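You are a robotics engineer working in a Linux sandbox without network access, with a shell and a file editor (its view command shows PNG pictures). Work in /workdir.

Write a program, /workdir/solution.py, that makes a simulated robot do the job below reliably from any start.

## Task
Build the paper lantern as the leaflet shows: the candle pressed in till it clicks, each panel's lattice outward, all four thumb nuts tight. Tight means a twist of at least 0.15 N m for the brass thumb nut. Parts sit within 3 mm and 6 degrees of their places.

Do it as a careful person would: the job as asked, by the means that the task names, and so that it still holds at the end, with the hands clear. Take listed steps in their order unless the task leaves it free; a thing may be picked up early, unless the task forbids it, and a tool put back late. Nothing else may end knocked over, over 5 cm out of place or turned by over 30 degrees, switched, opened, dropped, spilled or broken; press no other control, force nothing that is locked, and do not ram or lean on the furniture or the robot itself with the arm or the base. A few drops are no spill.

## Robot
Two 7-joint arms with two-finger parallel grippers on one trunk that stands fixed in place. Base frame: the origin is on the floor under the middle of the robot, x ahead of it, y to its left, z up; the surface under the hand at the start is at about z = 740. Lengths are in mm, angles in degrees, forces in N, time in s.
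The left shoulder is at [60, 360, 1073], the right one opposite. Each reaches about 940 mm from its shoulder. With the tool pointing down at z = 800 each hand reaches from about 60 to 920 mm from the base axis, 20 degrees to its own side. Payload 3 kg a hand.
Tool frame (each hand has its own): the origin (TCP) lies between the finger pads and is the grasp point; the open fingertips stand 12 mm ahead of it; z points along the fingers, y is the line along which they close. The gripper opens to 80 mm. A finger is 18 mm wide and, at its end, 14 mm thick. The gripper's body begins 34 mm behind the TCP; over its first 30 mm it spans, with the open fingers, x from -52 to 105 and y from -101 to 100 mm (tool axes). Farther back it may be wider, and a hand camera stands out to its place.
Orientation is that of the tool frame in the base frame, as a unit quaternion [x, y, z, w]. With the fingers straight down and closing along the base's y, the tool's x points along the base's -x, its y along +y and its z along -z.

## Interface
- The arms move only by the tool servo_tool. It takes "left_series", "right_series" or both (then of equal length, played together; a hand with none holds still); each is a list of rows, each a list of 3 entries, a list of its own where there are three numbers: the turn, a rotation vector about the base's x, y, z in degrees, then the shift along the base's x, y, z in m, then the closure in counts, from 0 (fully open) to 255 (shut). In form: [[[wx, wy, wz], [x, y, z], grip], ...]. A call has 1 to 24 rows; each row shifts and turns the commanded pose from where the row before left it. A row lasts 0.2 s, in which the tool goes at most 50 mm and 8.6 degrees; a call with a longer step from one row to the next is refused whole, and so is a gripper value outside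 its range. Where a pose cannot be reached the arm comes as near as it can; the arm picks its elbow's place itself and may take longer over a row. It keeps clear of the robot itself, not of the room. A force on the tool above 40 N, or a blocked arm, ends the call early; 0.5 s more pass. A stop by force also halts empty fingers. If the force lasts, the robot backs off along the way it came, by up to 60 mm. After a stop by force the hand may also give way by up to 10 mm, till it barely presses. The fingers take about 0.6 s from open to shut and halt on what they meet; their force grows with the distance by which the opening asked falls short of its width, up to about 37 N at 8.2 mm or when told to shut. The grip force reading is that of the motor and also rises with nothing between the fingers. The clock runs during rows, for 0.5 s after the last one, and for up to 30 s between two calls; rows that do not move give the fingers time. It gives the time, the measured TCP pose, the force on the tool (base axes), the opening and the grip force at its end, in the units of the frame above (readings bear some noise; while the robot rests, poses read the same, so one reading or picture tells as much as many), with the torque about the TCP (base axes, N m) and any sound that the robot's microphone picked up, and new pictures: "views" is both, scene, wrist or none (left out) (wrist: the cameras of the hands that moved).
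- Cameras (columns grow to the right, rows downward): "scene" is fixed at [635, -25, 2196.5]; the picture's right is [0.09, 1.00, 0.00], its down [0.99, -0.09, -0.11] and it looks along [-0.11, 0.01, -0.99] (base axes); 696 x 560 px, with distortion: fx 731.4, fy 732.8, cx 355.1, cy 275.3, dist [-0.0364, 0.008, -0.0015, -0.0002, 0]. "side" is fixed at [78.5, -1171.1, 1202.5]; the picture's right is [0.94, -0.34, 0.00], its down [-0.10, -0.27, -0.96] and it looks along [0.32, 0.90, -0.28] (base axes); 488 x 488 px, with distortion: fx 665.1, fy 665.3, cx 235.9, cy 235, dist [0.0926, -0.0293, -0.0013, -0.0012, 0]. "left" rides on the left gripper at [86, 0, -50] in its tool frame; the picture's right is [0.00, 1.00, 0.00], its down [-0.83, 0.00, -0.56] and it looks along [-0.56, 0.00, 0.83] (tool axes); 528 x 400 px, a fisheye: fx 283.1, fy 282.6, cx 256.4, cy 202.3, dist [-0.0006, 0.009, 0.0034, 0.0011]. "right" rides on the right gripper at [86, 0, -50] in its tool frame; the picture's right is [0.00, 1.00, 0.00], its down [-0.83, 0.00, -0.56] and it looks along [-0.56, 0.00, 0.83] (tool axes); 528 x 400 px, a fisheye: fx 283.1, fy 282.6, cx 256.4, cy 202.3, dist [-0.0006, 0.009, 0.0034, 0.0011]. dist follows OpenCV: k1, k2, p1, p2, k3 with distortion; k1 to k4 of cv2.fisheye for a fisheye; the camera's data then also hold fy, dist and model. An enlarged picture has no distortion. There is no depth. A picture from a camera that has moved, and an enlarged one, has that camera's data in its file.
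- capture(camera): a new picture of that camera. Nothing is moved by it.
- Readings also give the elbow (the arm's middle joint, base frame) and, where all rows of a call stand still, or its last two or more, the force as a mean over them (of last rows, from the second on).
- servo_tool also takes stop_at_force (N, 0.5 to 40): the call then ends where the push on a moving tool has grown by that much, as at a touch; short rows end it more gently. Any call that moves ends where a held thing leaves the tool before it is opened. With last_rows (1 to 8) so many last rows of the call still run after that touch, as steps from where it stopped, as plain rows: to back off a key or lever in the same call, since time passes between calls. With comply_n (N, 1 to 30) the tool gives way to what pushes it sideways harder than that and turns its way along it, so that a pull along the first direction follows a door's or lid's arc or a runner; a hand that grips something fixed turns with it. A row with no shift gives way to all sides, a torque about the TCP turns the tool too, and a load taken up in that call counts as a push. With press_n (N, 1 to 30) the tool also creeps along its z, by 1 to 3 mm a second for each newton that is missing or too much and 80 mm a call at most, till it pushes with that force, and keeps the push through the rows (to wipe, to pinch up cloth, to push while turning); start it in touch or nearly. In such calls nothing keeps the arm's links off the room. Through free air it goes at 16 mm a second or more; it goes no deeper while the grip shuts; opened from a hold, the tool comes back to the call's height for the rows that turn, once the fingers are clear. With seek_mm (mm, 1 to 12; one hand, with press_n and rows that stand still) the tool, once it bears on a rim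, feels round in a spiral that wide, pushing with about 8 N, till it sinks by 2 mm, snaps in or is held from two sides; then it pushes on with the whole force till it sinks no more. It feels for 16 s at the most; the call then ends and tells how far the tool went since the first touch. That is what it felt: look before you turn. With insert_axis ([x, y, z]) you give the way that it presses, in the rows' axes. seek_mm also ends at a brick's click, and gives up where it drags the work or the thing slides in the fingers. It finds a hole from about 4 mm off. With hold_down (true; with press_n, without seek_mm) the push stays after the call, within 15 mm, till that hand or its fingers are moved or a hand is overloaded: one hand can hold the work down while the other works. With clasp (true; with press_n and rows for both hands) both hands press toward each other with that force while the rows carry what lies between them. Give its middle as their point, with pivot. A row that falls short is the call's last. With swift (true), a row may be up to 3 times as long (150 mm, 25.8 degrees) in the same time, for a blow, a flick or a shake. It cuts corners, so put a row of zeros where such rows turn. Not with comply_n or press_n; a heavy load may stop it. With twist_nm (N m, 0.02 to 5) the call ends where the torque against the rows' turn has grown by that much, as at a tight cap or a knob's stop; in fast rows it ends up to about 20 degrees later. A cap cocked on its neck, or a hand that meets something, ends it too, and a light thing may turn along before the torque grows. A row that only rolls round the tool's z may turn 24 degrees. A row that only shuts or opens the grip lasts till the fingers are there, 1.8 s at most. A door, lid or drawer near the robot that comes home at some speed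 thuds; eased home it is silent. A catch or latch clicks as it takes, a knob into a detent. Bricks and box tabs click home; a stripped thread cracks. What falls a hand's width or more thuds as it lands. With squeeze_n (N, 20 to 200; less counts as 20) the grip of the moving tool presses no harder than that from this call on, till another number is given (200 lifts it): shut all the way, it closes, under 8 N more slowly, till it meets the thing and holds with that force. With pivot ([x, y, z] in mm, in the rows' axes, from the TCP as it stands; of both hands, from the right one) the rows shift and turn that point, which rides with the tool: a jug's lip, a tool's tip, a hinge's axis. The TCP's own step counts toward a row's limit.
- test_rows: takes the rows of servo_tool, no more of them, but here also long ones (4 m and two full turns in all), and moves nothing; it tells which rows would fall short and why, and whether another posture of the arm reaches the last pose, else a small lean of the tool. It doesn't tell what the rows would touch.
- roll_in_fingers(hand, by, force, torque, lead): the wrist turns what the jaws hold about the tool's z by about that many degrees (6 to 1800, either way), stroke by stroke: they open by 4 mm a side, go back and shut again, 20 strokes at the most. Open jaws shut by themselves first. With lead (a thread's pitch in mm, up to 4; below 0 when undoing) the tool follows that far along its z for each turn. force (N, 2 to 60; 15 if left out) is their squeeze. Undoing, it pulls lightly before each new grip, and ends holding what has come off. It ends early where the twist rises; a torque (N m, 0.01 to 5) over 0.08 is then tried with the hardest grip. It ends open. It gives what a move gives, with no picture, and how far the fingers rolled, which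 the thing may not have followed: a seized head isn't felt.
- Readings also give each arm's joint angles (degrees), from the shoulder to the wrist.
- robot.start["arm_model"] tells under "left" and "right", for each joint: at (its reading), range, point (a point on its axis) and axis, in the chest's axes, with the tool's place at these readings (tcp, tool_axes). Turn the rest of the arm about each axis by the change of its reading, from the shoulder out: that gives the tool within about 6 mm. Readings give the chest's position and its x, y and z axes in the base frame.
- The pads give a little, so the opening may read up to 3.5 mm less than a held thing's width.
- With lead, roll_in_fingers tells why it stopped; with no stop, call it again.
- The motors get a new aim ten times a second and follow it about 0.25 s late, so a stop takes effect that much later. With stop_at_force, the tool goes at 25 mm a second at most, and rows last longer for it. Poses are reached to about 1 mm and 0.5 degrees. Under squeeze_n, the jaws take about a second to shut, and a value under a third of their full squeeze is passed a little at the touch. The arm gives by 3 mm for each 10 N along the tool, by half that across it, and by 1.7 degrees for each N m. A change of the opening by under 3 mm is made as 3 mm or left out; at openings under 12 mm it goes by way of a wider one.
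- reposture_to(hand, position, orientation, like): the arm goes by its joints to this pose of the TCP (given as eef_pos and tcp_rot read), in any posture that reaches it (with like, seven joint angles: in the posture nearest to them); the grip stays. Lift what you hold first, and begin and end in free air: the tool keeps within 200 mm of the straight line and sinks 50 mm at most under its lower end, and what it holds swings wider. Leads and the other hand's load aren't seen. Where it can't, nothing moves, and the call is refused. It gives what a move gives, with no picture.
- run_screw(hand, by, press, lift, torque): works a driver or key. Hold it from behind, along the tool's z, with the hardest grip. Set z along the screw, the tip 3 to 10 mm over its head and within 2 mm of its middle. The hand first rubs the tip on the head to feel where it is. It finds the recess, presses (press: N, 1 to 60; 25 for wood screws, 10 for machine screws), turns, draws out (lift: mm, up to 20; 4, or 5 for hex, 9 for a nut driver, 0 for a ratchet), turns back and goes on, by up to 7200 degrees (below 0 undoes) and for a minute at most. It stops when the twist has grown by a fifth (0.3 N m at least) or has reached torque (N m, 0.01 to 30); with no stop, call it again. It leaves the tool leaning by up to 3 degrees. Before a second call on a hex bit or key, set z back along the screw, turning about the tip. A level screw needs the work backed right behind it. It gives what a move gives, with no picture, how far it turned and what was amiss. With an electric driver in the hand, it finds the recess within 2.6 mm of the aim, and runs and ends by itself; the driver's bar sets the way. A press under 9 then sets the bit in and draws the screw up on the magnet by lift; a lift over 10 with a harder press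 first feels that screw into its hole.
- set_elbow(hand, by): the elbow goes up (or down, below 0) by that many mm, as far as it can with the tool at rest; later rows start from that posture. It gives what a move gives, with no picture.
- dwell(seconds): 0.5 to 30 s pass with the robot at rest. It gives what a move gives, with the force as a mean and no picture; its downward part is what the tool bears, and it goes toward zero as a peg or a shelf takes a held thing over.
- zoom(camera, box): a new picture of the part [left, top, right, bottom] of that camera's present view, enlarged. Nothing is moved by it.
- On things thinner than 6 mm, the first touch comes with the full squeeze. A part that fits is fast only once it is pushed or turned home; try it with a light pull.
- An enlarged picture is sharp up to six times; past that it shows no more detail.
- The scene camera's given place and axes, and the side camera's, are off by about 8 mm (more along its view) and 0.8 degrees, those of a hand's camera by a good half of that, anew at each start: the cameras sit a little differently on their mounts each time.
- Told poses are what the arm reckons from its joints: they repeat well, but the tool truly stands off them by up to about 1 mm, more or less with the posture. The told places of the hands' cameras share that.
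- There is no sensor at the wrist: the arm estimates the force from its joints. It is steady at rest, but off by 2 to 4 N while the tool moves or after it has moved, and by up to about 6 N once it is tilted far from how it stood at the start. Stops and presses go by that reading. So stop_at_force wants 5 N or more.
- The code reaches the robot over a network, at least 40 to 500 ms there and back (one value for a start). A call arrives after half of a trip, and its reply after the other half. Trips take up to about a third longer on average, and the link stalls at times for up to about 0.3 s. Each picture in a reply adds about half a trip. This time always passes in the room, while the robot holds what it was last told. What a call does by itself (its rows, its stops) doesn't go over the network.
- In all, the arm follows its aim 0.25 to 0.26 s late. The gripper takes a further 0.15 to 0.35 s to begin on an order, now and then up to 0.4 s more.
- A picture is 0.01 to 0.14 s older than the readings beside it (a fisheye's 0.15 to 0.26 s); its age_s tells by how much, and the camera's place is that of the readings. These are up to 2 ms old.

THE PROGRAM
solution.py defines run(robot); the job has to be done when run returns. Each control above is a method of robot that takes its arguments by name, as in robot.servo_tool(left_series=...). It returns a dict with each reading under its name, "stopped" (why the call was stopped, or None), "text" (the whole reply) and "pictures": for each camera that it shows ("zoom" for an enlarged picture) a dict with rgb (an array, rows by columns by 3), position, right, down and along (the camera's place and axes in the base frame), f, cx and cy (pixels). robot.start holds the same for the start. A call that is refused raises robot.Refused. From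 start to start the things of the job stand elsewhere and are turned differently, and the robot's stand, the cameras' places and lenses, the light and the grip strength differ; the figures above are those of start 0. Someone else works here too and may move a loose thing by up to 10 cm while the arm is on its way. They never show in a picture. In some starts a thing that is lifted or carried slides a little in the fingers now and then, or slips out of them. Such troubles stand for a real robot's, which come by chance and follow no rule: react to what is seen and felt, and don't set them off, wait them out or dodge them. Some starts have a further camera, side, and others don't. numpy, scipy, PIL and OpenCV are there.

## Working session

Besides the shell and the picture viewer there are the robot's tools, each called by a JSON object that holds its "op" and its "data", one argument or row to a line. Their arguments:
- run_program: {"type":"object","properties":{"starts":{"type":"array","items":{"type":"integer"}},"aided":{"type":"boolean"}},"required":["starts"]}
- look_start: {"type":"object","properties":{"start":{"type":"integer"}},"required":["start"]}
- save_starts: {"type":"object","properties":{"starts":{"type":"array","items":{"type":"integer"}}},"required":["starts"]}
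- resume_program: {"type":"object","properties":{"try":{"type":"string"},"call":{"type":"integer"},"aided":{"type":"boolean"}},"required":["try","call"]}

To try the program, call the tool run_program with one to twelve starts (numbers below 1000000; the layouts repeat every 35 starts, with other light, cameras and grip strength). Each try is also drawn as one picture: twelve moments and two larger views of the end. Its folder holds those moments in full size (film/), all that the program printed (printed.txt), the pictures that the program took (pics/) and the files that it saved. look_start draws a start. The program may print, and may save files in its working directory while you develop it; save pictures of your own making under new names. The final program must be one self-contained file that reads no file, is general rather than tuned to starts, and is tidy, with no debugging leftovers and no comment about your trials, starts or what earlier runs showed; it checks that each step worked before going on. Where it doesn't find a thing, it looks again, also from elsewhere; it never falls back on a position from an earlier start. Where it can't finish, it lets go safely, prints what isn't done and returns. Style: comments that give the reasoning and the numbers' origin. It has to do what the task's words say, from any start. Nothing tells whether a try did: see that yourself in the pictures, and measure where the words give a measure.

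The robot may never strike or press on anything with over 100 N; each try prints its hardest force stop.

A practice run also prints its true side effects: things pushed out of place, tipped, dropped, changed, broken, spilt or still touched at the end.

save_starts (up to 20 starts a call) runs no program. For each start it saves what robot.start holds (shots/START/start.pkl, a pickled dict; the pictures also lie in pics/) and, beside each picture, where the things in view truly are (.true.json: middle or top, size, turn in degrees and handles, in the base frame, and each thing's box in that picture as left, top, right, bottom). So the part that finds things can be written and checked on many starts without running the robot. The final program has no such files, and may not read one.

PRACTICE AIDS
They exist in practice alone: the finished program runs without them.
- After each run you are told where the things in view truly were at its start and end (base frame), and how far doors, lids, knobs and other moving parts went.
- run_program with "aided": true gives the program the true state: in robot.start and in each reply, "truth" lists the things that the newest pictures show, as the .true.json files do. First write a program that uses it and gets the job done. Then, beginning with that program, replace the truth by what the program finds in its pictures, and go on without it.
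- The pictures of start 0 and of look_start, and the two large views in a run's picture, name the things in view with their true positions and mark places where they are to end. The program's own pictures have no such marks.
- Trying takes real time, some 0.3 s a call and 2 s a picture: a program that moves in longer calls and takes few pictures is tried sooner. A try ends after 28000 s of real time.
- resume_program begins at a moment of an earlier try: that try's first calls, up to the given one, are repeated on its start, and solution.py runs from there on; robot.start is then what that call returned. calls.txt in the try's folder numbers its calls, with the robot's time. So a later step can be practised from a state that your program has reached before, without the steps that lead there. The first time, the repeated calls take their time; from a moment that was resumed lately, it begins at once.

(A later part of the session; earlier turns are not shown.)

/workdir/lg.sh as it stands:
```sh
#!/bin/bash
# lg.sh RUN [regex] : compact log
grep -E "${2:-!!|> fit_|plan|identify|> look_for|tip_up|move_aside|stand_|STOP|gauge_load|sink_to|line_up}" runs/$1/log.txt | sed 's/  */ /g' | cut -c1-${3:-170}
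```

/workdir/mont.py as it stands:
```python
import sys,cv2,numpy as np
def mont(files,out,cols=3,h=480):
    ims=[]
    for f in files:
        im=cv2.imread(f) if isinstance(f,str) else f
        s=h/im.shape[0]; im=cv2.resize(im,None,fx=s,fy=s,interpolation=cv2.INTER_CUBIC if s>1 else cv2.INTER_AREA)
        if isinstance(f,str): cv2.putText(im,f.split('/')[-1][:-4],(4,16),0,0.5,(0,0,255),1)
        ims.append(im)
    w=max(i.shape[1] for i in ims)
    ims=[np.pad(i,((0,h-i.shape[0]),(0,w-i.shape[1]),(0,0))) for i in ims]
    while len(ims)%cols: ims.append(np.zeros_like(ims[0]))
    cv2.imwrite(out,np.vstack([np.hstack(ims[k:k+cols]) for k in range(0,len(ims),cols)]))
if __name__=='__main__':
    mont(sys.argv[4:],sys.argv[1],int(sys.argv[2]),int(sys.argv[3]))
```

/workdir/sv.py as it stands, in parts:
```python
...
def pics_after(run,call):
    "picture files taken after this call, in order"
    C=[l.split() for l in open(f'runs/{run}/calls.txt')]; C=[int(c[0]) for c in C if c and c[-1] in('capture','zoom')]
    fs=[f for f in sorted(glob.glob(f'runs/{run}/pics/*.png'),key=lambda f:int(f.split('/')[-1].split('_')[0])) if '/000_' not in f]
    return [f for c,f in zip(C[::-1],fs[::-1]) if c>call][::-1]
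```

```bash
cd /workdir && cat src/g_job.py | sed -n 330,575p
```

```text
        if kind in ON_THE_RIM and ON_THE_RIM[kind][0] < gap < ON_THE_RIM[kind][1] and self.holds(arm):
            gap = self.feel_around(arm, thing, left)
        return gap < NEARLY_HOME[kind]

    def feel_around(self, arm, thing, left):
        """Tries a part all round, in steps so small that they do no harm if it has entered after all."""
        start, axes = arm.aim, pose(yaw=tool_yaw(arm.aim))[:3, :2]
        for step in ((-1.5, 0), (1.5, 0), (0, 1.5), (0, -1.5), (0, 0)):
            arm.travel([raised(arm.aim, 2.5), raised(pose(*axes @ step) @ start, 2.5)])
            gap = left(12 if thing.kind == "candle" else 6)
            if gap < ON_THE_RIM[thing.kind][0]:
                break
        return gap

    def holds(self, arm):
        """A post that has slid may hang by its stud."""
        least = 2.5 if self.load(arm).kind == "post" else self.grip.width - 3.5
        return arm.opening > least and "left the tool" not in (arm.reply["stopped"] or "")

    def check_hold(self, arm):
        thing = self.load(arm)
        if thing is not None and not self.holds(arm):
            raise Lost(f"the {thing.kind} has slipped from the fingers")

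    def put(self, arm, thing, seat):
        """Sets the held part into its seat, or else back where it came from."""
        for goal in (seat, self.origin):
            for count, nudge in enumerate(NUDGES):
                try:
                    done = self.lower(arm, thing, goal, nudge, count > 0)
                except Lost:
                    raise
                except Setback as setback:
                    self.check_hold(arm)
                    print("Setback:", setback)
                    self.rise_clear(arm)
                    if isinstance(setback, Regrip) and goal is not self.origin:
                        break
                    continue
                if done and goal is seat:
                    return
                if done:
                    self.release(arm, thing, goal)
                    raise Setback(f"the {thing.kind} doesn't go into its place")
        raise GiveUp(f"the {thing.kind} goes neither into its place nor back")

    def release(self, arm, thing, seat):
        thing.sit(seat)
        arm.open_to(self.grip.opening)
        self.rise(arm, HOVER[thing.kind])

    def rise_clear(self, arm):
        """Straight up, till the hand and what it holds are over everything."""
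        load = self.load(arm)
        lowest = arm.aim[2, 3] - 35 if load is None else load.corners()[:, 2].min()
        if lowest < CLEAR_HEIGHT - 5:
            self.rise(arm, CLEAR_HEIGHT - lowest)

    def rise(self, arm, height):
        arm.travel([arm.pulled_in(T) for T in line(arm.aim, raised(arm.aim, height), 15)])

    def carry(self, things, choices, seats):
        arm, thing, seat = self.take(things, choices, seats)
        self.put(arm, thing, seat)
        self.release(arm, thing, seat)
        return arm, thing, seat

    # ---- Making room

    def clearance(self, without):
        """From each cell to the table's edge or to the nearest clutter, low thing and tall thing."""
        gaps = {True: [], False: []}
        for thing in self.others(without):
            gaps[bool(thing.corners()[:, 2].max() > TABLE + 50)].append(self.gap_to(thing))
        far = [np.full(GRID.shape[:2], 999.0)]
        return (ndimage.distance_transform_edt(self.table) * CELL,
                np.min(gaps[False] + far, 0), np.min(gaps[True] + far, 0))

    def free_spots(self, arm, thing):
        """Places on the table in easy reach and clear of the work spot, with their costs, from near to far."""
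        edge, low, tall = self.clearance(thing)
        size = np.linalg.norm(np.ptp(thing.corners()[:, :2], axis=0)) / 2
        reach = np.linalg.norm(GRID - arm.shoulder[:2], axis=-1)
        fine = ((np.minimum(edge, low) > max(70, size + 15)) & (tall > 110) & (reach > 380) & (reach < 640)
                & ~cells_near(self.work_spot[:2, 3], 240))
        costs = np.where(fine, np.linalg.norm(GRID - thing.pose[:2, 3], axis=-1) / 300 + 60 / (1 + low) + 200 / (1 + tall), np.inf)
        while costs.min() < np.inf:
            cell = np.unravel_index(costs.argmin(), costs.shape)
            yield pose(*GRID[cell], TABLE), costs[cell]
            costs[cells_near(GRID[cell], 70)] = np.inf

    def free_seats(self, arm, thing, next_grips):
        """Places where one of these grips has room; a fallen part is to lie there as it does now."""
        obstacles, seats = self.obstacles(thing), []
        rests = [pose(pitch=90) @ pose(yaw=yaw) for yaw in (0, 90, 180, 270)] + RESTING[thing.kind] * (thing.kind != "post")
        model = Thing(thing.kind, max(rests, key=lambda T: T[2, :3] @ thing.pose[2, :3]))
        model.settle()
        rest = pose(*-model.middle()[:2], -TABLE) @ model.place
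        for spot, cost in self.free_spots(arm, thing):
            yaw = arm.heading(spot) + (yaw_of(thing.pose) - arm.heading(thing.pose) if tilt_of(rest) == 0 else 0)
            places = [spot @ pose(yaw=yaw + turn) @ rest for turn in (-90, 0, 90, 180)]
            seats += [Seat(place, cost=cost) for place in places
                      if any(column_room(arm, place @ grip.place, grip.opening, obstacles) > 1.5 for grip in next_grips)]
            if len(seats) >= (16 if tilt_of(rest) == 0 else 6):
                break
        return seats

    def tilted_seats(self, arm, thing):
        return [TiltedSeat(spot @ tool(0, 0, 0, arm.heading(spot) + turn, lean), cost=cost)
                for spot, cost in islice(self.free_spots(arm, thing), 5) for turn in range(0, 360, 45) for lean in TIPPING]

    @contextmanager
    def at_full_stretch(self):
        """What is out of easy reach is fetched with the arm all but straight."""
        for arm in self.arms:
            arm.longest = FULL_STRETCH
        try:
            yield
        finally:
            for arm in self.arms:
                arm.longest = EASY_STRETCH

    def move_aside(self, things, next_grips=None):
        """Takes one of these parts, which all lie alike, to where it can be taken with one of these
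        grips, or else with one for fitting it."""
        thing = things[0]
        fallen = thing.kind == "nut" and tilt_of(thing.pose) > 45
        choices = grips_as_it_lies(thing, both_ways(15, 30)) if fallen else ANY_GRIPS[thing.kind]
        seats = partial(self.free_seats, next_grips=next_grips or GRIPS[thing.kind])
        try:
            self.carry(things, choices, seats)
        except NoWay:
            with self.at_full_stretch():
                self.carry(things, with_off_centre(choices), seats)

    def tip_up(self, nut):
        """Turns a fallen nut by most of a quarter turn toward upright, and lets it drop the rest.
        One on its side has to be taken from its closed end for that."""
        choices = [grip for grip in grips_as_it_lies(nut, TIPPING) if tilt_of(nut.pose) > 135 or grip.place[2, 2] < 0]
        try:
            self.carry([nut], choices, self.tilted_seats)
            self.miss(nut)
        except NoWay:
            self.move_aside([nut], choices)

    def access(self, thing):
        """The most room that any grip on the candle or a nut will have when its turn comes."""
        staying = ("post stand", "panel stand") + (("post", "panel", "frame") if thing.kind == "candle" else ())
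        obstacles = self.surfaces([other for other in self.things if other.kind in staying])
        arm = self.nearest_arm(thing.pose)
        with self.at_full_stretch():
            return max(column_room(arm, thing.pose @ grip.start, grip.opening, obstacles)
                       for grip in with_off_centre(ANY_GRIPS[thing.kind]))

    def make_way(self):
        """Where the post stand keeps the hands off a small part, it is slid aside by one of its
        posts: just once, and by less than the 50 mm that it may end out of place."""
        stand, = self.of_kind("post stand")
        cramped = [thing for thing in self.of_kind("candle") + self.of_kind("nut")
                   if distance(thing.pose, stand.pose) < 220 and self.access(thing) < 2]
        start, neighbours, best = stand.pose, self.obstacles(stand), (2, None)
        for shift in [start[:3, :2] @ step for step in ((40, 0), (-40, 0), (0, 40), (0, -40))] if cramped else []:
            stand.pose = pose(*shift) @ start
            merit = min([load_room(stand, stand.pose, neighbours)] + [self.access(thing) for thing in cramped])
            best = max(best, (merit, shift), key=lambda entry: entry[0])
        stand.pose = start
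        if best[1] is not None and distance(start, stand.home) < 10:
            self.drag(stand, best[1])
        self.way_made = True

    def drag(self, holder, shift):
        """Slides a stand or the lantern over the table by a post or the frame. Held on its trailing
        side it cannot tip over, and a post that is pushed with a pad's face cannot tip in the fingers."""
        options, around = [], self.obstacles(holder)
        for handle in [thing for thing in self.group(holder) if thing.kind in ("post", "frame")]:
            obstacles = self.obstacles(handle)
            for arm, grip in product(self.arms, GRIPS[handle.kind]):
                start = handle.pose @ grip.place
                least = (column_room(arm, start, grip.opening, obstacles)
                         and column_room(arm, pose(*shift) @ start, grip.opening, around))
                ahead, facing = unit(shift) @ (start - holder.pose)[:3, 3], abs(unit(shift) @ start[:3, 1])
                if least and (ahead < -20 or facing > 0.9):
                    options.append((grip.cost + 5 / (1 + least) + ahead / 60 - 4 * facing
                                    + abs(arm.wrist_turn(start) + 40) / 200, arm, handle, grip))
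        if not options:
            raise NoWay(f"no grip slides the {holder.kind} aside")
        _, arm, handle, grip = min(options, key=lambda option: option[0])
        self.use(arm).open_to(grip.opening)
        self.go(arm, arm.pulled_in(raised(handle.pose @ grip.place, HOVER[handle.kind])))
        if not self.measure([arm.zoom(handle.corners(), 14)], handle):
            self.find_again(arm, holder)
            raise Setback(f"the {holder.kind} has been moved")
        self.grasp(arm, handle, grip)
        start = arm.hand.pose
        arm.move(pose(*shift) @ arm.aim, 4, stop_at_force=15)
        holder.pose = pose(*(arm.hand.pose - start)[:2, 3]) @ holder.pose
        arm.open_to(grip.opening)
        self.rise(arm, HOVER[handle.kind])
        self.find_again(arm, holder)

    def draw_lantern_off(self, thing):
        """Away from a part that has fallen so near to it that the hand has no room, as far as it is free to go."""
        obstacles = self.surfaces([other for other in self.others(self.base) if other is not thing])
        edge, points = ndimage.distance_transform_edt(self.table) * CELL, apply(thing.pose, thing.edge_points)
        near = load_room(self.base, self.base.pose, points)
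        options = []
        for heading in range(0, 360, 15) if near < 130 else []:
            for length in range(10, 150, 10):
                shift = pose(yaw=heading)[:3, 0] * length
                place = pose(*shift) @ self.base.pose
                gain = load_room(self.base, place, points) - near
                farther = distance(place, pose(*thing.middle())) > distance(self.base.pose, pose(*thing.middle()))
                if not (farther and gain >= 0 and load_room(self.base, place, obstacles) > 4
                        and edge[cell_at(place[:3, 3])] > 95 and place[0, 3] > 340):
                    break
                options += [(gain - length / 5, shift)] * int(gain > 40)
        for _, shift in sorted(options, key=lambda option: -option[0])[:8]:
            with suppress(NoWay):
                self.drag(self.base, shift)
                self.miss(thing)
                return
        raise NoWay(f"the {thing.kind} lies where no hand gets at it")

    def choose_work_spot(self, stuck):
        """Where both arms reach all corners of the lantern with upright tools and the hands have
        room beside the stands, near the base and with few small parts in the way. stuck: those
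        that can't be moved yet."""
        gaps = [ndimage.distance_transform_edt(self.table) * CELL - 115, GRID[..., 0] - 420]
        gaps += [650 - np.linalg.norm(GRID - arm.shoulder[:2], axis=-1) for arm in self.arms]
        gaps += [self.gap_to(thing) - 170 for thing in self.things if thing.kind in ("post stand", "panel stand", "frame")]
        for nut in self.of_kind("nut"):   # to fetch a far one, the forearm has to lie low
            arm = self.nearest_arm(nut.pose)
            if distance(nut.pose, pose(*arm.shoulder)) > 840:
                gaps.append(np.abs((GRID - arm.shoulder[:2]) @ (arm.outward(nut.pose)[::-1] * [1, -1])) - 200)
        merit = np.minimum(np.min(gaps, 0), 10) - np.linalg.norm(GRID - self.base.pose[:2, 3], axis=-1) / 50
        for thing in self.of_kind("nut") + self.of_kind("candle"):
            gap = self.gap_to(thing)
            merit -= (gap < 120) * (1000 if thing in stuck else 8) + (gap < 170) * 8
        spot = pose(*GRID[np.unravel_index(merit.argmax(), merit.shape)], TABLE)
        # The last joint lacks a sixth of a full turn. With the base square to the arm that brings
        # the panels, that gap falls between two sides of the lantern.
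        heading = self.nearest_arm(self.of_kind("panel stand")[0].pose).heading(spot)
        yaw = yaw_of(self.base.pose)
        return spot @ pose(yaw=yaw + (heading - yaw + 45) % 90 - 45)
```

```bash
cd /workdir && ./lg.sh 062_start117 . 200 | awk '$1>=262 && $1<=339' | grep "steer\|sink_to\|gauge_load\|touch" | cut -c1-130; ls runs/062_start117/pics | awk -F_ '$1>=262 && $1<=352' | grep png | tr '\n' ' '; sed -n 1,60p sv.py
```

```text
 265 544 gauge_load right panel(403.8 59.0 934.4|-139.7 -7.4 -0.0) => 0.97
 268 550 steer 1 miss [ 0.12 -1.16 0.04] lag [ 0.77 -0.99 -1.18] q7 -20.4 1 stretch 378
 269 552 touch stopped in row 8 ( F [-1.3, -1.3, 1.0] T [-0.13, -0.25, -0.04] o 3.6
 269 552 sink_to right (393.8 -69.3 1042.3|-139.7 7.5 180.0) 6 => 10.64
 273 556 gauge_load right panel(468.8 3.2 962.2|-139.5 -0.8 0.0) => 0.94
 276 561 steer 1 miss [-0.31 -1.03 0.02] lag [ 1.5 -0.25 0.16] q7 -21.4 1 stretch 374
 277 564 sink_to right (394.7 -68.4 1040.3|-139.7 8.7 -180.0) 6 => -0.15
 284 573 steer 6 miss [ 0.05 0.47 -0.46] lag [ 0.64 -0.07 0.04] q7 -21.4 1 stretch 362
 285 574 touch stopped in row 4 ( F [-1.5, -0.5, 0.1] T [-0.11, -0.27, -0.11] o 3.6
 285 574 sink_to right (394.7 -68.3 901.3|-139.7 8.7 -180.0) 6 => 130.65
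 289 578 gauge_load right panel(350.8 4.3 959.8|-139.9 -0.3 0.3) => 0.97
 293 585 steer 2 miss [-0.56 0.07 0.02] lag [-0. 0.11 0.09] q7 -20.2 1 stretch 372
 294 588 sink_to right (394.2 -69.2 1040.3|-139.7 8.9 179.9) 6 => 0.22
 297 591 steer 2 miss [ 0.14 -0.2 0.02] lag [-0.01 0.09 -0.08] q7 -20.8 1 stretch 360
 298 592 touch stopped in row 3 ( F [-0.3, -0.4, -0.2] T [-0.1, -0.04, 0.04] o 3.6
 298 592 sink_to right (394.2 -69.2 901.3|-139.8 8.9 179.9) 6 => 130.32
 302 596 gauge_load right panel(349.6 4.4 959.6|-139.9 -0.5 -0.1) => 0.96
 305 602 steer 1 miss [-0.38 -0.29 0.21] lag [0.27 0.78 0.58] q7 -20.0 1 stretch 374
 306 605 sink_to right (395.6 -67.9 1040.4|-139.7 9.1 180.0) 6 => 0.34
 309 608 steer 2 miss [ 0.3 -0.05 0.61] lag [0.14 0.92 0.69] q7 -20.4 1 stretch 362
 310 610 touch stopped in row 4 ( F [-0.8, -1.5, -0.6] T [-0.03, -0.08, -0.06] o 3.6
 310 610 sink_to right (395.7 -68.0 901.4|-139.7 9.1 180.0) 6 => 129.94
 311 611 touch stopped in row 3 ( F [1.7, -0.7, -1.1] T [0.25, -0.09, -0.09] o 3.6
 311 611 sink_to right (395.7 -68.0 901.4|-139.7 9.1 180.0) 10 => 126.14
 315 616 gauge_load right panel(460.2 -4.5 957.6|-139.7 -6.8 -0.0) => 0.92
 318 621 steer 1 miss [ 0.08 -0.39 -0.44] lag [ 0.45 0.64 -0.93] q7 -23.0 1 stretch 346
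 319 624 touch stopped in row 7 ( F [-1.0, -1.9, 0.0] T [0.17, -0.17, 0.11] o 3.6
 319 624 sink_to right (393.7 -70.3 1041.5|-139.8 15.7 -180.0) 6 => 10.80
 323 627 gauge_load right panel(350.0 4.1 959.4|-139.6 -0.5 0.1) => 0.96
 326 632 steer 1 miss [-0.33 -0.92 0.2 ] lag [ 1.13 -0.19 0.47] q7 -22.6 1 stretch 343
 327 635 sink_to right (392.7 -69.0 1041.7|-139.8 16.5 180.0) 6 => -0.08
 331 640 steer 3 miss [-0.09 0.27 -0.2 ] lag [0.2 0.22 0.32] q7 -22.9 1 stretch 331
 332 641 touch stopped in row 4 ( F [0.7, -2.4, -1.9] T [0.26, -0.05, 0.04] o 3.6
 332 641 sink_to right (392.9 -68.7 902.7|-139.8 16.5 180.0) 6 => 128.32
 333 642 touch stopped in row 3 ( F [-0.2, -0.7, -2.1] T [0.09, -0.31, -0.13] o 3.6
 333 642 sink_to right (392.9 -68.7 902.7|-139.8 16.5 180.0) 10 => 127.42
 337 647 gauge_load right panel(431.2 57.9 939.1|-109.0 -3.8 0.3) => 0.98
268_zoom.png 273_zoom.png 277_zoom.png 280_zoom.png 286_zoom.png 291_zoom.png 296_zoom.png 302_zoom.png 303_zoom.png 306_zoom.png 311_zoom.png 312_zoom.png 314_zoom.png 317_zoom.png 328_zoom.png 329_zoom.png 331_zoom.png 335_zoom.png 341_zoom.png 342_zoom.png 344_zoom.png 348_zoom.png # offline survey replay helper
from tw import *
import tw,sys,os,re,time
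np.set_printoptions(precision=2,suppress=True,linewidth=220)
def pp(T): return '(%.1f %.1f %.1f|%.2f %.2f %.2f)'%(*T[:3,3],*Rotation.from_matrix(T[:3,:3]).as_euler('xyz',degrees=True))
def replay(run,cls=None):
    i=int(run.split('start')[1]); fs=[f for f in sorted(glob.glob(f'runs/{run}/pics/*.png'),key=lambda f:int(f.split('/')[-1].split('_')[0])) if '/000_' not in f][:18]
    if run.startswith('027'): fs[4],fs[5]=fs[5],fs[4]; fs[10],fs[11]=fs[11],fs[10]
    class R: start=pickle.load(open(f'shots/{i%35}/start.pkl','rb'))
    b=(cls or Bench)(R); b.out=[]; b.go=lambda *a:None; b.find_again=lambda a,t: b.out.append('AGAIN '+t.kind)
    def nowhere(t): raise Setback('no '+t.kind)
    b.find_anywhere=nowhere
    if int(run[:3])<30: b.look_around=lambda: [b.arms[k//2].look() for k in range(4)]
    for a in b.arms:
        a.look=lambda a=a: a.view(loadpic(fs.pop(0))); a.zoom=lambda *x,a=a: a.view(loadpic(fs.pop(0))); a.open_to=lambda w,a=a: setattr(a,'opening',w+.1)
    return b
def load_state(f,cls=None,robot=None):
    D=pickle.load(open(f,'rb'))
    class R: start=pickle.load(open('shots/0/start.pkl','rb'))
    b=(cls or Lantern)(robot or R); T=[]
    for k,p,h,ho,fi in D['things']:
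        t=Thing(k,p); t.home=h; T.append(t)
    for t,(k,p,h,ho,fi) in zip(T,D['things']):
        t.holder=None if ho is None else (T[ho] if isinstance(ho,int) else [a.hand for a in b.arms if a.name==ho][0])
        if fi: b.fitted.append(t)
    for t,al in zip(T,D.get('aloft',[])): t.aloft=al
    for t in T:
        if t.holder is None: t.home=t.place
    b.way_made=True; b.things=T; b.base=b.of_kind('base')[0]
    for a,(m,bal,aim,cl,lens) in zip(b.arms,D['arms']):
        a.mount.pose=m; a.balance=bal; a.aim=aim; a.hand.pose=aim; a.closure=cl; a.opening=80*(1-cl/255); a.lens=Lens.__new__(Lens); vars(a.lens).update(lens)
    b.clutter,b.table,b.field,b.work_spot,b.panels_sorted=D['clutter'].astype(float),D['table'],D['field'],D['work'],D['sorted']; b.calibrated=b.surveyed=True
    h=np.zeros(GRID.shape[:2]); np.maximum.at(h,cell_at(b.clutter),b.clutter[:,2]-740); b.raise_clutter(D['heights']>0 if 'heights' in D else ndimage.binary_opening(ndimage.maximum_filter(h,3)>0,np.ones((10,10))))
    return b
def pics_after(run,call):
    "picture files taken after this call, in order"
    C=[l.split() for l in open(f'runs/{run}/calls.txt')]; C=[int(c[0]) for c in C if c and c[-1] in('capture','zoom')]
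    fs=[f for f in sorted(glob.glob(f'runs/{run}/pics/*.png'),key=lambda f:int(f.split('/')[-1].split('_')[0])) if '/000_' not in f]
    return [f for c,f in zip(C[::-1],fs[::-1]) if c>call][::-1]
```

```bash
cd /workdir && python3 - <<'E'
from sv import *
for c in (262,270,334,347): print(c, pics_after('062_start117',c)[:4])
E
ls runs/062_start117 | tr '\n' ' '; sed -n 258,268p runs/062_start117/calls.txt | cut -c1-200
```

```text
262 ['runs/062_start117/pics/302_zoom.png', 'runs/062_start117/pics/303_zoom.png', 'runs/062_start117/pics/306_zoom.png', 'runs/062_start117/pics/311_zoom.png']
270 ['runs/062_start117/pics/311_zoom.png', 'runs/062_start117/pics/312_zoom.png', 'runs/062_start117/pics/314_zoom.png', 'runs/062_start117/pics/317_zoom.png']
334 ['runs/062_start117/pics/378_zoom.png', 'runs/062_start117/pics/379_zoom.png', 'runs/062_start117/pics/381_zoom.png', 'runs/062_start117/pics/391_zoom.png']
347 ['runs/062_start117/pics/391_zoom.png', 'runs/062_start117/pics/392_zoom.png', 'runs/062_start117/pics/395_zoom.png', 'runs/062_start117/pics/402_zoom.png']
calls.txt f14_0.jpg f173_1.jpg f176_2.jpg f224_3.jpg film film.png log.txt pics printed.txt solution.py step104.pkl step132.pkl step160.pkl step185.pkl step211.pkl step228.pkl step250.pkl step42.pkl step85.pkl 258 532.7 s zoom
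259 535.0 s servo_tool
260 537.4 s servo_tool
261 538.9 s servo_tool
262 540.7 s servo_tool
263 543.6 s servo_tool
264 543.9 s zoom
265 544.5 s zoom
266 547.6 s servo_tool
267 548.0 s zoom
268 549.7 s servo_tool
```

```bash
cd /workdir && P=runs/062_start117/pics; python3 mont.py m.png 4 420 $P/302_zoom.png $P/303_zoom.png $P/306_zoom.png $P/317_zoom.png $P/378_zoom.png $P/379_zoom.png $P/381_zoom.png $P/395_zoom.png
```

```text
(no output)
```

View /workdir/m.png

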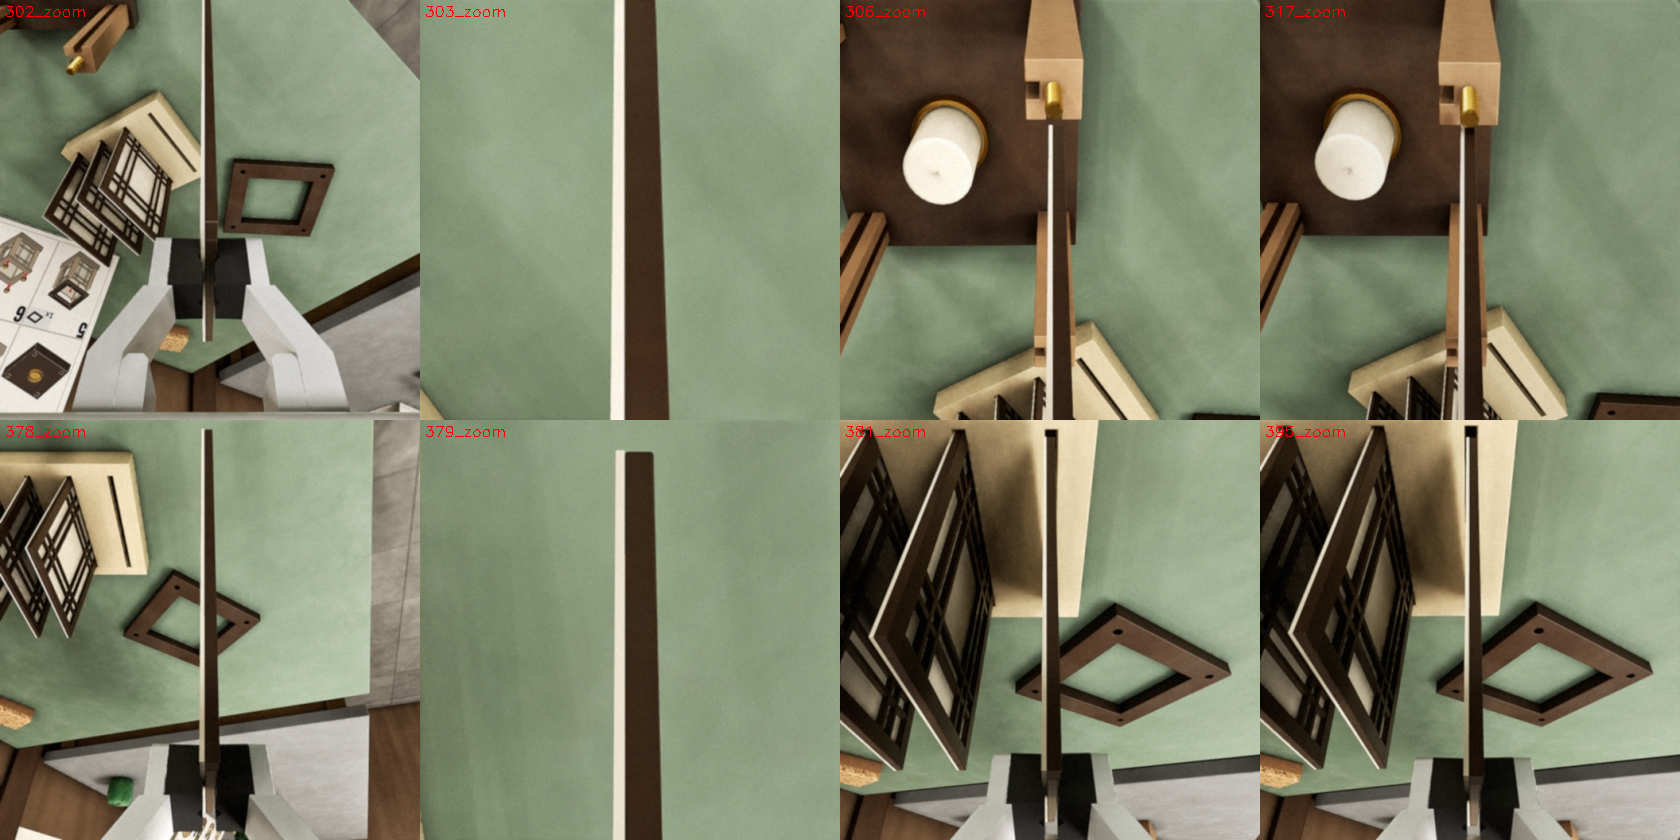

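```bash
cd /workdir && cat go.sh x_resume.py devlayer.py | cut -c1-260; sed -n 1,140p src/c_vision.py
```

```text
#!/bin/bash
# go.sh STATE KIND [N] : resume build that goes on from a saved state till N (4) of KIND are fitted
cat > /tmp/e.py <<X
def run(robot):
    b=load_state('/workdir/runs/$1.pkl',Spy(robot)); ST['job']=b; $4
    step=dict(post=b.fit_post,panel=b.fit_panel,nut=b.fit_nut,frame=b.fit_frame,candle=b.fit_candle)['$2']
    try: b.attempt(step,lambda:b.count('$2')>=${3:-4},4)
    except Exception: print(traceback.format_exc()[-500:])
    print(b.count('$2'),ST['calls'])
X
cat x_resume.py /tmp/e.py > /tmp/x.py; python3 build.py dev /tmp/x.py
def load_state(f,robot):
    D=pickle.load(open(f,'rb')); b=Lantern(robot); T=[]
    for k,p,h,ho,fi in D['things']:
        t=Thing(k,p); t.home=h; T.append(t)
    for t,(k,p,h,ho,fi) in zip(T,D['things']):
        t.holder=None if ho is None else (T[ho] if isinstance(ho,int) else [a.hand for a in b.arms if a.name==ho][0])
        if fi: b.fitted.append(t)
    for t,al in zip(T,D.get('aloft',[])): t.aloft=al
    for t in T:
        if t.holder is None: t.home=t.place
    b.way_made=True; b.things=T; b.base=b.of_kind('base')[0]
    for a,(m,bal,aim,cl,lens) in zip(b.arms,D['arms']):
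        a.mount.pose=m; a.balance=bal; a.closure=cl; a.lens=Lens.__new__(Lens); vars(a.lens).update(lens)
    b.clutter,b.table,b.field,b.work_spot,b.panels_sorted=D['clutter'].astype(float),D['table'],D['field'],D['work'],D['sorted']; b.calibrated=b.surveyed=True
    h=np.zeros(GRID.shape[:2]); np.maximum.at(h,cell_at(b.clutter),b.clutter[:,2]-740); b.raise_clutter(D['heights']>0 if 'heights' in D else ndimage.binary_opening(ndimage.maximum_filter(h,3)>0,np.ones((10,10))))
    return b
def truth(robot,cam,name):
    T=robot.capture(camera=cam)['truth']
    if isinstance(T,dict): T=sum(T.values(),[])
    return [t for t in T if name in t['name']]
import time,traceback,functools,pickle,warnings
warnings.simplefilter('ignore')
np.set_printoptions(precision=2,suppress=True,linewidth=250)
LOG=open('log.txt','w',buffering=1); ST=dict(calls=0,t=0,depth=0,n=0,job=None)
def log(*a): print(f"{ST['calls']:4d} {ST['t']:6.0f}"+'  '*ST['depth'],*a,file=LOG)
def pp(T):
    e=Rotation.from_matrix(T[:3,:3]).as_euler('ZYX',degrees=True)
    return '(%.1f %.1f %.1f|%.1f %.1f %.1f)'%(*T[:3,3],*e)
def sh(x):
    if isinstance(x,Seat): return 'seat'+pp(x.pose)
    if isinstance(x,Thing): return x.kind+pp(x.pose)
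    if isinstance(x,Arm): return x.name
    if isinstance(x,Grip): return f'grip{pp(x.place)}c{x.cost:.1f}'
    if isinstance(x,np.ndarray): return pp(x) if x.shape==(4,4) else (str(x) if x.size<17 else '')
    if isinstance(x,tuple): return ' '.join(sh(y) for y in x)
    if isinstance(x,(float,np.floating)): return f'{x:.2f}'
    if isinstance(x,(int,str,bool,np.bool_,np.integer)) or x is None: return str(x)
    return ''
def draw(view,things):
    im=np.clip(view.rgb,0,255).astype(np.uint8)[:,:,::-1].copy()
    for t in things:
        if not len(t.edge_points): continue
        T=t.pose; P=apply(T,t.edge_points); G=t.edge_tangents@T[:3,:3].T
        e=find_edges(view,P,G,things,0.8)
        if e is None: continue
        for (u,v),w in zip(view.project(P[e[0]]),e[4]): cv2.circle(im,(int(round(u)),int(round(v))),0 if view.lens.focal[0]<500 else 1,(255,255,0) if w>0 else (255,0,255),-1)
    return im
def traced(f,name,enter=False):
    @functools.wraps(f)
    def g(*a,**k):
        if enter: log('>',name,*[sh(x) for x in a]); ST['depth']+=1
        try: r=f(*a,**k)
        except Setback as e:
            if not getattr(e,'told',0): log('!!',name,e); e.told=1
            raise
        finally:
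            if enter: ST['depth']-=1
        if not enter or r is not None: log(name,*[sh(x) for x in a if not enter],'=>',sh(r))
        return r
    return g
for c,names in ((Bench,'survey view_fingertips calibrate find_again find_anywhere look_for identify'),(Fitter,'make_way drag draw_lantern_off grasp put lower release move_aside tip_up look_over'),(Lantern,'stand_post_up stand_panel_up scoop_up first_shove skim
    for n in names.split():
        if hasattr(c,n): setattr(c,n,traced(getattr(c,n),n,True))
for c,names in ((Fitter,'plan line_up gauge_load choose_work_spot feel_around'),(Arm,'sink_to reposture'),(Arm,'twist_in_steps'),(Lantern,'bears_twist')):
    for n in names.split(): setattr(c,n,traced(getattr(c,n),n))
for n in 'groove_turn wick_turn lattice_turn hunt'.split(): globals()[n]=traced(globals()[n],n)
_search=search
def search(views,group,others,where):
    for r in _search(views,group,others,where): log('search',sh(group[0]),f'{r:.2f}'); yield r
_fit=fit
def fit(views,unknowns,things,span,parts=None):
    before=[u[0].pose for u in unknowns]; r=_fit(views,unknowns,things,span,parts)
    P=parts or [u[0] for u in unknowns]; tag=''
    if r[0]<.7 and r.max()<.9 or r[0]<.55 and P[0].kind!='panel' or ST.get('all'):
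        tag=f"f{ST['calls']}_{ST['n']}"; ST['n']+=1; cv2.imwrite(tag+'.jpg',draw(views[-1],list({id(t):t for t in [*P,*things]}.values())))
    log('fit',len(views),' '.join(f'{p.kind}:{s:.2f}' for p,s in zip(P,r) if s>0 or p is P[0]),'|',' '.join(u[0].kind+pp(inverse(b)@u[0].pose) for u,b in list(zip(unknowns,before))[:4]),tag)
    return r
_steer=Arm.steer_to
def steer_to(s,target,point=(0,0,0),tolerance=0.35):
    c=ST['calls']; _steer(s,target,point,tolerance); log('steer',ST['calls']-c,'miss',apply(target,point)-apply(s.hand.pose,point),'lag',s.aim[:3,3]-s.hand.pose[:3,3],'q7',s.reply[s.name+'_joint angles'][6],round(s.wrist_turn(s.aim)),'stretch',round(s.stretch(
Arm.steer_to=steer_to
class Spy:
    def __init__(s,r): s._r=r; s.start=r.start; s.Refused=r.Refused
    def __getattr__(s,n):
        f=getattr(s._r,n)
        def g(**k):
            r=f(**k); ST['calls']+=1; ST['t']=r.get('time_s',ST['t'])
            if n=='test_rows':
                if any('fall short' in key for key in r): log('test_rows',r['text'][:300].replace('\n',' '))
            elif n=='roll_in_fingers': h=k['hand']; log('roll',r['stopped'],r.get('fingers rolled'),r.get('strokes'),r[h+'_eef_pos'],'F',r[h+'_ft_force'],'T',r[h+'_ft_torque'],r.get('heard'))
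            elif (r.get('stopped') and 'stop_at_force' not in k) or r.get('heard'): log('STOP',r.get('stopped'),'heard',r.get('heard'))
            elif r.get('stopped'): h='left' if 'left_series' in k else 'right'; log('touch',r['stopped'][:18],'' if 'changed by as much' in r['stopped'] else r['stopped'],'F',r[h+'_ft_force'],'T',r[h+'_ft_torque'],'o',r[h+'_opening'])
            if 0: h='left' if 'left_series' in k else 'right'; log('shut',r[h+'_opening'],r[h+'_finger_force'])
            return r
        return g
_init=Lantern.__init__
def init(s,r): _init(s,r); ST['job']=s
Lantern.__init__=init
_run=run
def run(robot):
    t=time.time()
    try: _run(Spy(robot))
    except Exception: log(traceback.format_exc()); print(traceback.format_exc()[-600:])
    for th in ST['job'].things: log('end',sh(th))
    for a in ST['job'].arms: log('mount',pp(inverse(MOUNT)@a.mount.pose))
    print(f"real {time.time()-t:.0f}s cpu {time.process_time():.0f}s sim {ST['t']:.0f}s calls {ST['calls']}")

_lf=Bench.look_for
def lf(s,thing):
    dump(s,f"state{ST['calls']}.pkl"); return _lf(s,thing)
Bench.look_for=lf
def dump(s,f):
    D=dict(things=[(t.kind,t.place,t.home,s.things.index(t.holder) if t.holder in s.things else (None if t.holder is None else [a.name for a in s.arms if a.hand is t.holder][0]),t in s.fitted) for t in s.things],aloft=[t.aloft for t in s.things],
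      arms=[(a.mount.pose,a.balance,a.aim,a.closure,vars(a.lens)) for a in s.arms],clutter=s.clutter.astype(np.float32),heights=s.heights.astype(np.float32),table=s.table,field=s.field,work=s.work_spot,sorted=s.panels_sorted,
      grip=s.grip and (s.grip.place,s.grip.width),origin=s.origin and (s.origin.place,s.things.index(s.origin.holder) if s.origin.holder else None))
    pickle.dump(D,open(f,'wb'))
_attempt=Lantern.attempt
def attempt(s,step,done,tries):
    def st():
        if s.surveyed: dump(s,f"step{ST['calls']}.pkl"); log('joints',*[np.round(a.joints).astype(int) for a in s.arms])
        step()
    return _attempt(s,st,done,tries)
Lantern.attempt=attempt
_open=Arm.open_to
def open_to(s,w,**k):
    _open(s,w,**k)
    if w==0: log('shut',s.opening,s.reply[s.name+'_finger_force'])
Arm.open_to=open_to
# ---------------------------------------------------------------------------------------------
# Finding things by their colours
# ---------------------------------------------------------------------------------------------

CELL = 5.0
GRID = np.stack(np.meshgrid(np.arange(200, 1150, CELL), np.arange(-800, 800, CELL), indexing="ij"), -1)


def grid_at(height):
    return np.concatenate([GRID, np.full((*GRID.shape[:2], 1), height)], -1)


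def cell_at(points):
    index = np.round((points[..., :2] - GRID[0, 0]) / CELL).clip(0, np.array(GRID.shape[:2]) - 1)
    return tuple(index.astype(int).T)


def cells_near(point, radius):
    return np.linalg.norm(GRID - point[:2], axis=-1) < radius


def material_map(views, things, material, height):
    """For each cell of the table: the views' summed chances of that material at that height,
    and how many views show the cell past the known things."""
    total, count = np.zeros(GRID.shape[:2]), np.zeros(GRID.shape[:2])
    for view in views:
        rows, columns, shown = view.look_up(grid_at(height), view.uncovered(things))
        total += view.materials[rows, columns, material] * shown
        count += shown
    return total, count


def appearance(view, group):
    """Sample points of the group as this view would see it, and of the table right around it:
    their places, materials and weights. Small patches weigh more than their area."""
    origin = view.camera[:3, 3]
    corners = np.concatenate([thing.corners() for thing in group])
    shadow = origin + (corners - origin) * ((origin[2] - TABLE) / np.maximum(origin[2] - corners[:, 2:], 20))
    askew = pose(yaw=yaw_of(group[0].pose) + 17)   # so that no row of samples runs along an edge
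    shadow = apply(inverse(askew), shadow)
    low, high = shadow.min(0) - 10, shadow.max(0) + 10
    step = np.sqrt(np.prod((high - low)[:2]) / 900)
    x, y = np.meshgrid(np.arange(low[0], high[0], step), np.arange(low[1], high[1], step))
    spots = apply(askew, np.c_[x.ravel(), y.ravel(), np.full(x.size, TABLE)])
    rays = unit(spots - origin)
    material, reach = cast(origin, rays, group)
    hit = np.isfinite(reach)
    used = ndimage.binary_dilation(hit.reshape(x.shape), iterations=max(2, int(7 / step))).ravel()
    spots[hit] = origin + rays[hit] * reach[hit, None]
    weights = np.bincount(material[used])[material[used]] ** -0.5
    return spots[used], material[used], weights / weights.sum()


def match(views, masks, group, shifts):
    """How well the group, shifted over the table by each of these, suits the views: 0 to 1."""
    total, seen = 0.05, 0.15   # a place that no view shows scores a third
    for view, uncovered in zip(views, masks):
        points, material, weights = appearance(view, group)
        rows, columns, shown = view.look_up(points + shifts[:, None], uncovered)
        total = total + (view.materials[rows, columns, material] * shown) @ weights
        seen = seen + shown @ weights
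    return total / seen


def settle_on(views, masks, group, radius, symmetry):
    """Moves the group to its best match within that radius, in ever finer steps; gives the score."""
    thing = group[0]
    turns = np.arange(-symmetry / 2, symmetry / 2, 15.0) if symmetry else [0]
    for step in (radius / 4, radius / 10, min(radius / 24, 1.5)):
        span = np.arange(-4, 5) * step if step > radius / 5 else np.arange(-2, 3) * step
        shifts = np.array([(x, y, 0) for x in span for y in span])
        middle, start, best = pose(*thing.corners().mean(0)), thing.pose, (-1, None)
        for turn in turns:
            thing.pose = middle @ pose(yaw=turn) @ inverse(middle) @ start
            scores = match(views, masks, group, shifts)
            if scores.max() > best[0]:
                best = scores.max(), pose(*shifts[scores.argmax()]) @ thing.pose
        thing.pose = best[1]
        if symmetry:
            turns = np.arange(-2, 3) * (turns[1] - turns[0]) / 3
    return best[0]


# Per kind: the material that gives it away and that material's height over the table, the size
# of the patch, and the turn after which the thing looks the same (0: any).
CLUES = {
    "post stand": (PALE, 28, 100, 90), "panel stand": (PALE, 26, 130, 180), "base": (DARK, 30, 130, 90),
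    "frame": (DARK, 14, 150, 90), "candle": (WHITE, 25, 35, 180), "nut": (BRASS, 13, 20, 0),
    "post": (WOOD, 15, 50, 180), "panel": (WHITE, 4, 100, 180),
}


def search(views, group, others, where):
    """Moves the group to one place among these cells after another whose colours suit it, the most
    promising first. On a thing they suit to 0.45 or more, and on most others to less than 0.3."""
    thing = group[0]
    material, height, size, symmetry = CLUES[thing.kind]
    total, count = material_map(views, others, material, TABLE + height)
    green, green_count = material_map(views, others, GREEN, TABLE)
    # A likely place has much of the material, and table all around it.
    green = (green + 0.07) / (green_count + 0.1)
    inner, outer = int(1.6 * size / CELL), int(1.6 * size / CELL) + 6
    ring = ((outer ** 2 * ndimage.uniform_filter(green, outer) - inner ** 2 * ndimage.uniform_filter(green, inner))
            / (outer ** 2 - inner ** 2)).clip(0)
    promise = ndimage.uniform_filter(total / (count + 0.1), int(size / CELL)) * ring ** 2 * where
    masks = [view.uncovered(others) for view in views]
    start, middle = thing.pose, thing.corners().mean(0)
    for _ in range(8):
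        if promise.max() < 0.02:
            return
        spot = GRID[np.unravel_index(promise.argmax(), promise.shape)]
        promise[cells_near(spot, 0.6 * size)] = 0
        thing.pose = pose(*(spot - middle[:2])) @ start
        score = settle_on(views, masks, group, 0.45 * size, symmetry)
        score *= (np.sqrt(ring) * where)[cell_at(thing.middle())]
        promise[cells_near(thing.middle(), 0.5 * size)] = 0
        if score > 0.3:
            yield score


def hunt(views, surprises, thing, rest, where, aloft):
    """Moves a fallen thing to where, among these cells, it best explains colours that nothing else
    does, by breeding from random poses; gives the score, up to 1 for each view. rest: a pose in
    which it can lie on the table. aloft: whether it may also lie higher, or lean."""
    random = np.random.default_rng(0)
    corners = np.concatenate([solid.corners for solid in thing.solids])
    centre = (corners.min(0) + corners.max(0)) / 2
    solids = [solid for solid in thing.solids if solid.material != BLACK]
    points = np.concatenate([solid.edge_points + (0.2 * (solid.corners.mean(0) - solid.edge_points)).clip(-3, 3)
                             for solid in solids]) - centre
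    materials = np.concatenate([np.full(len(solid.edge_points), solid.material) for solid in solids])
    chosen = random.permutation(len(points))[:48]
    points, materials, corners = points[chosen], materials[chosen], corners - centre

    def rate(genes):
        """A pose's genes: x, y, yaw; its lean about x and y, and the height of its lowest corner."""
        turns = Rotation.from_euler("zxy", genes[:, 2:5], degrees=True).as_matrix() @ rest[:3, :3]
        places = np.c_[genes[:, :2], TABLE + np.abs(genes[:, 5]) - (turns[:, 2] @ corners.T).min(1)]
        cloud = places[:, None] + points @ turns.transpose(0, 2, 1)
        scores = -np.linalg.norm(genes[:, 3:] / (300, 300, 1000), axis=1) - 9 * ~where[cell_at(places)]
```

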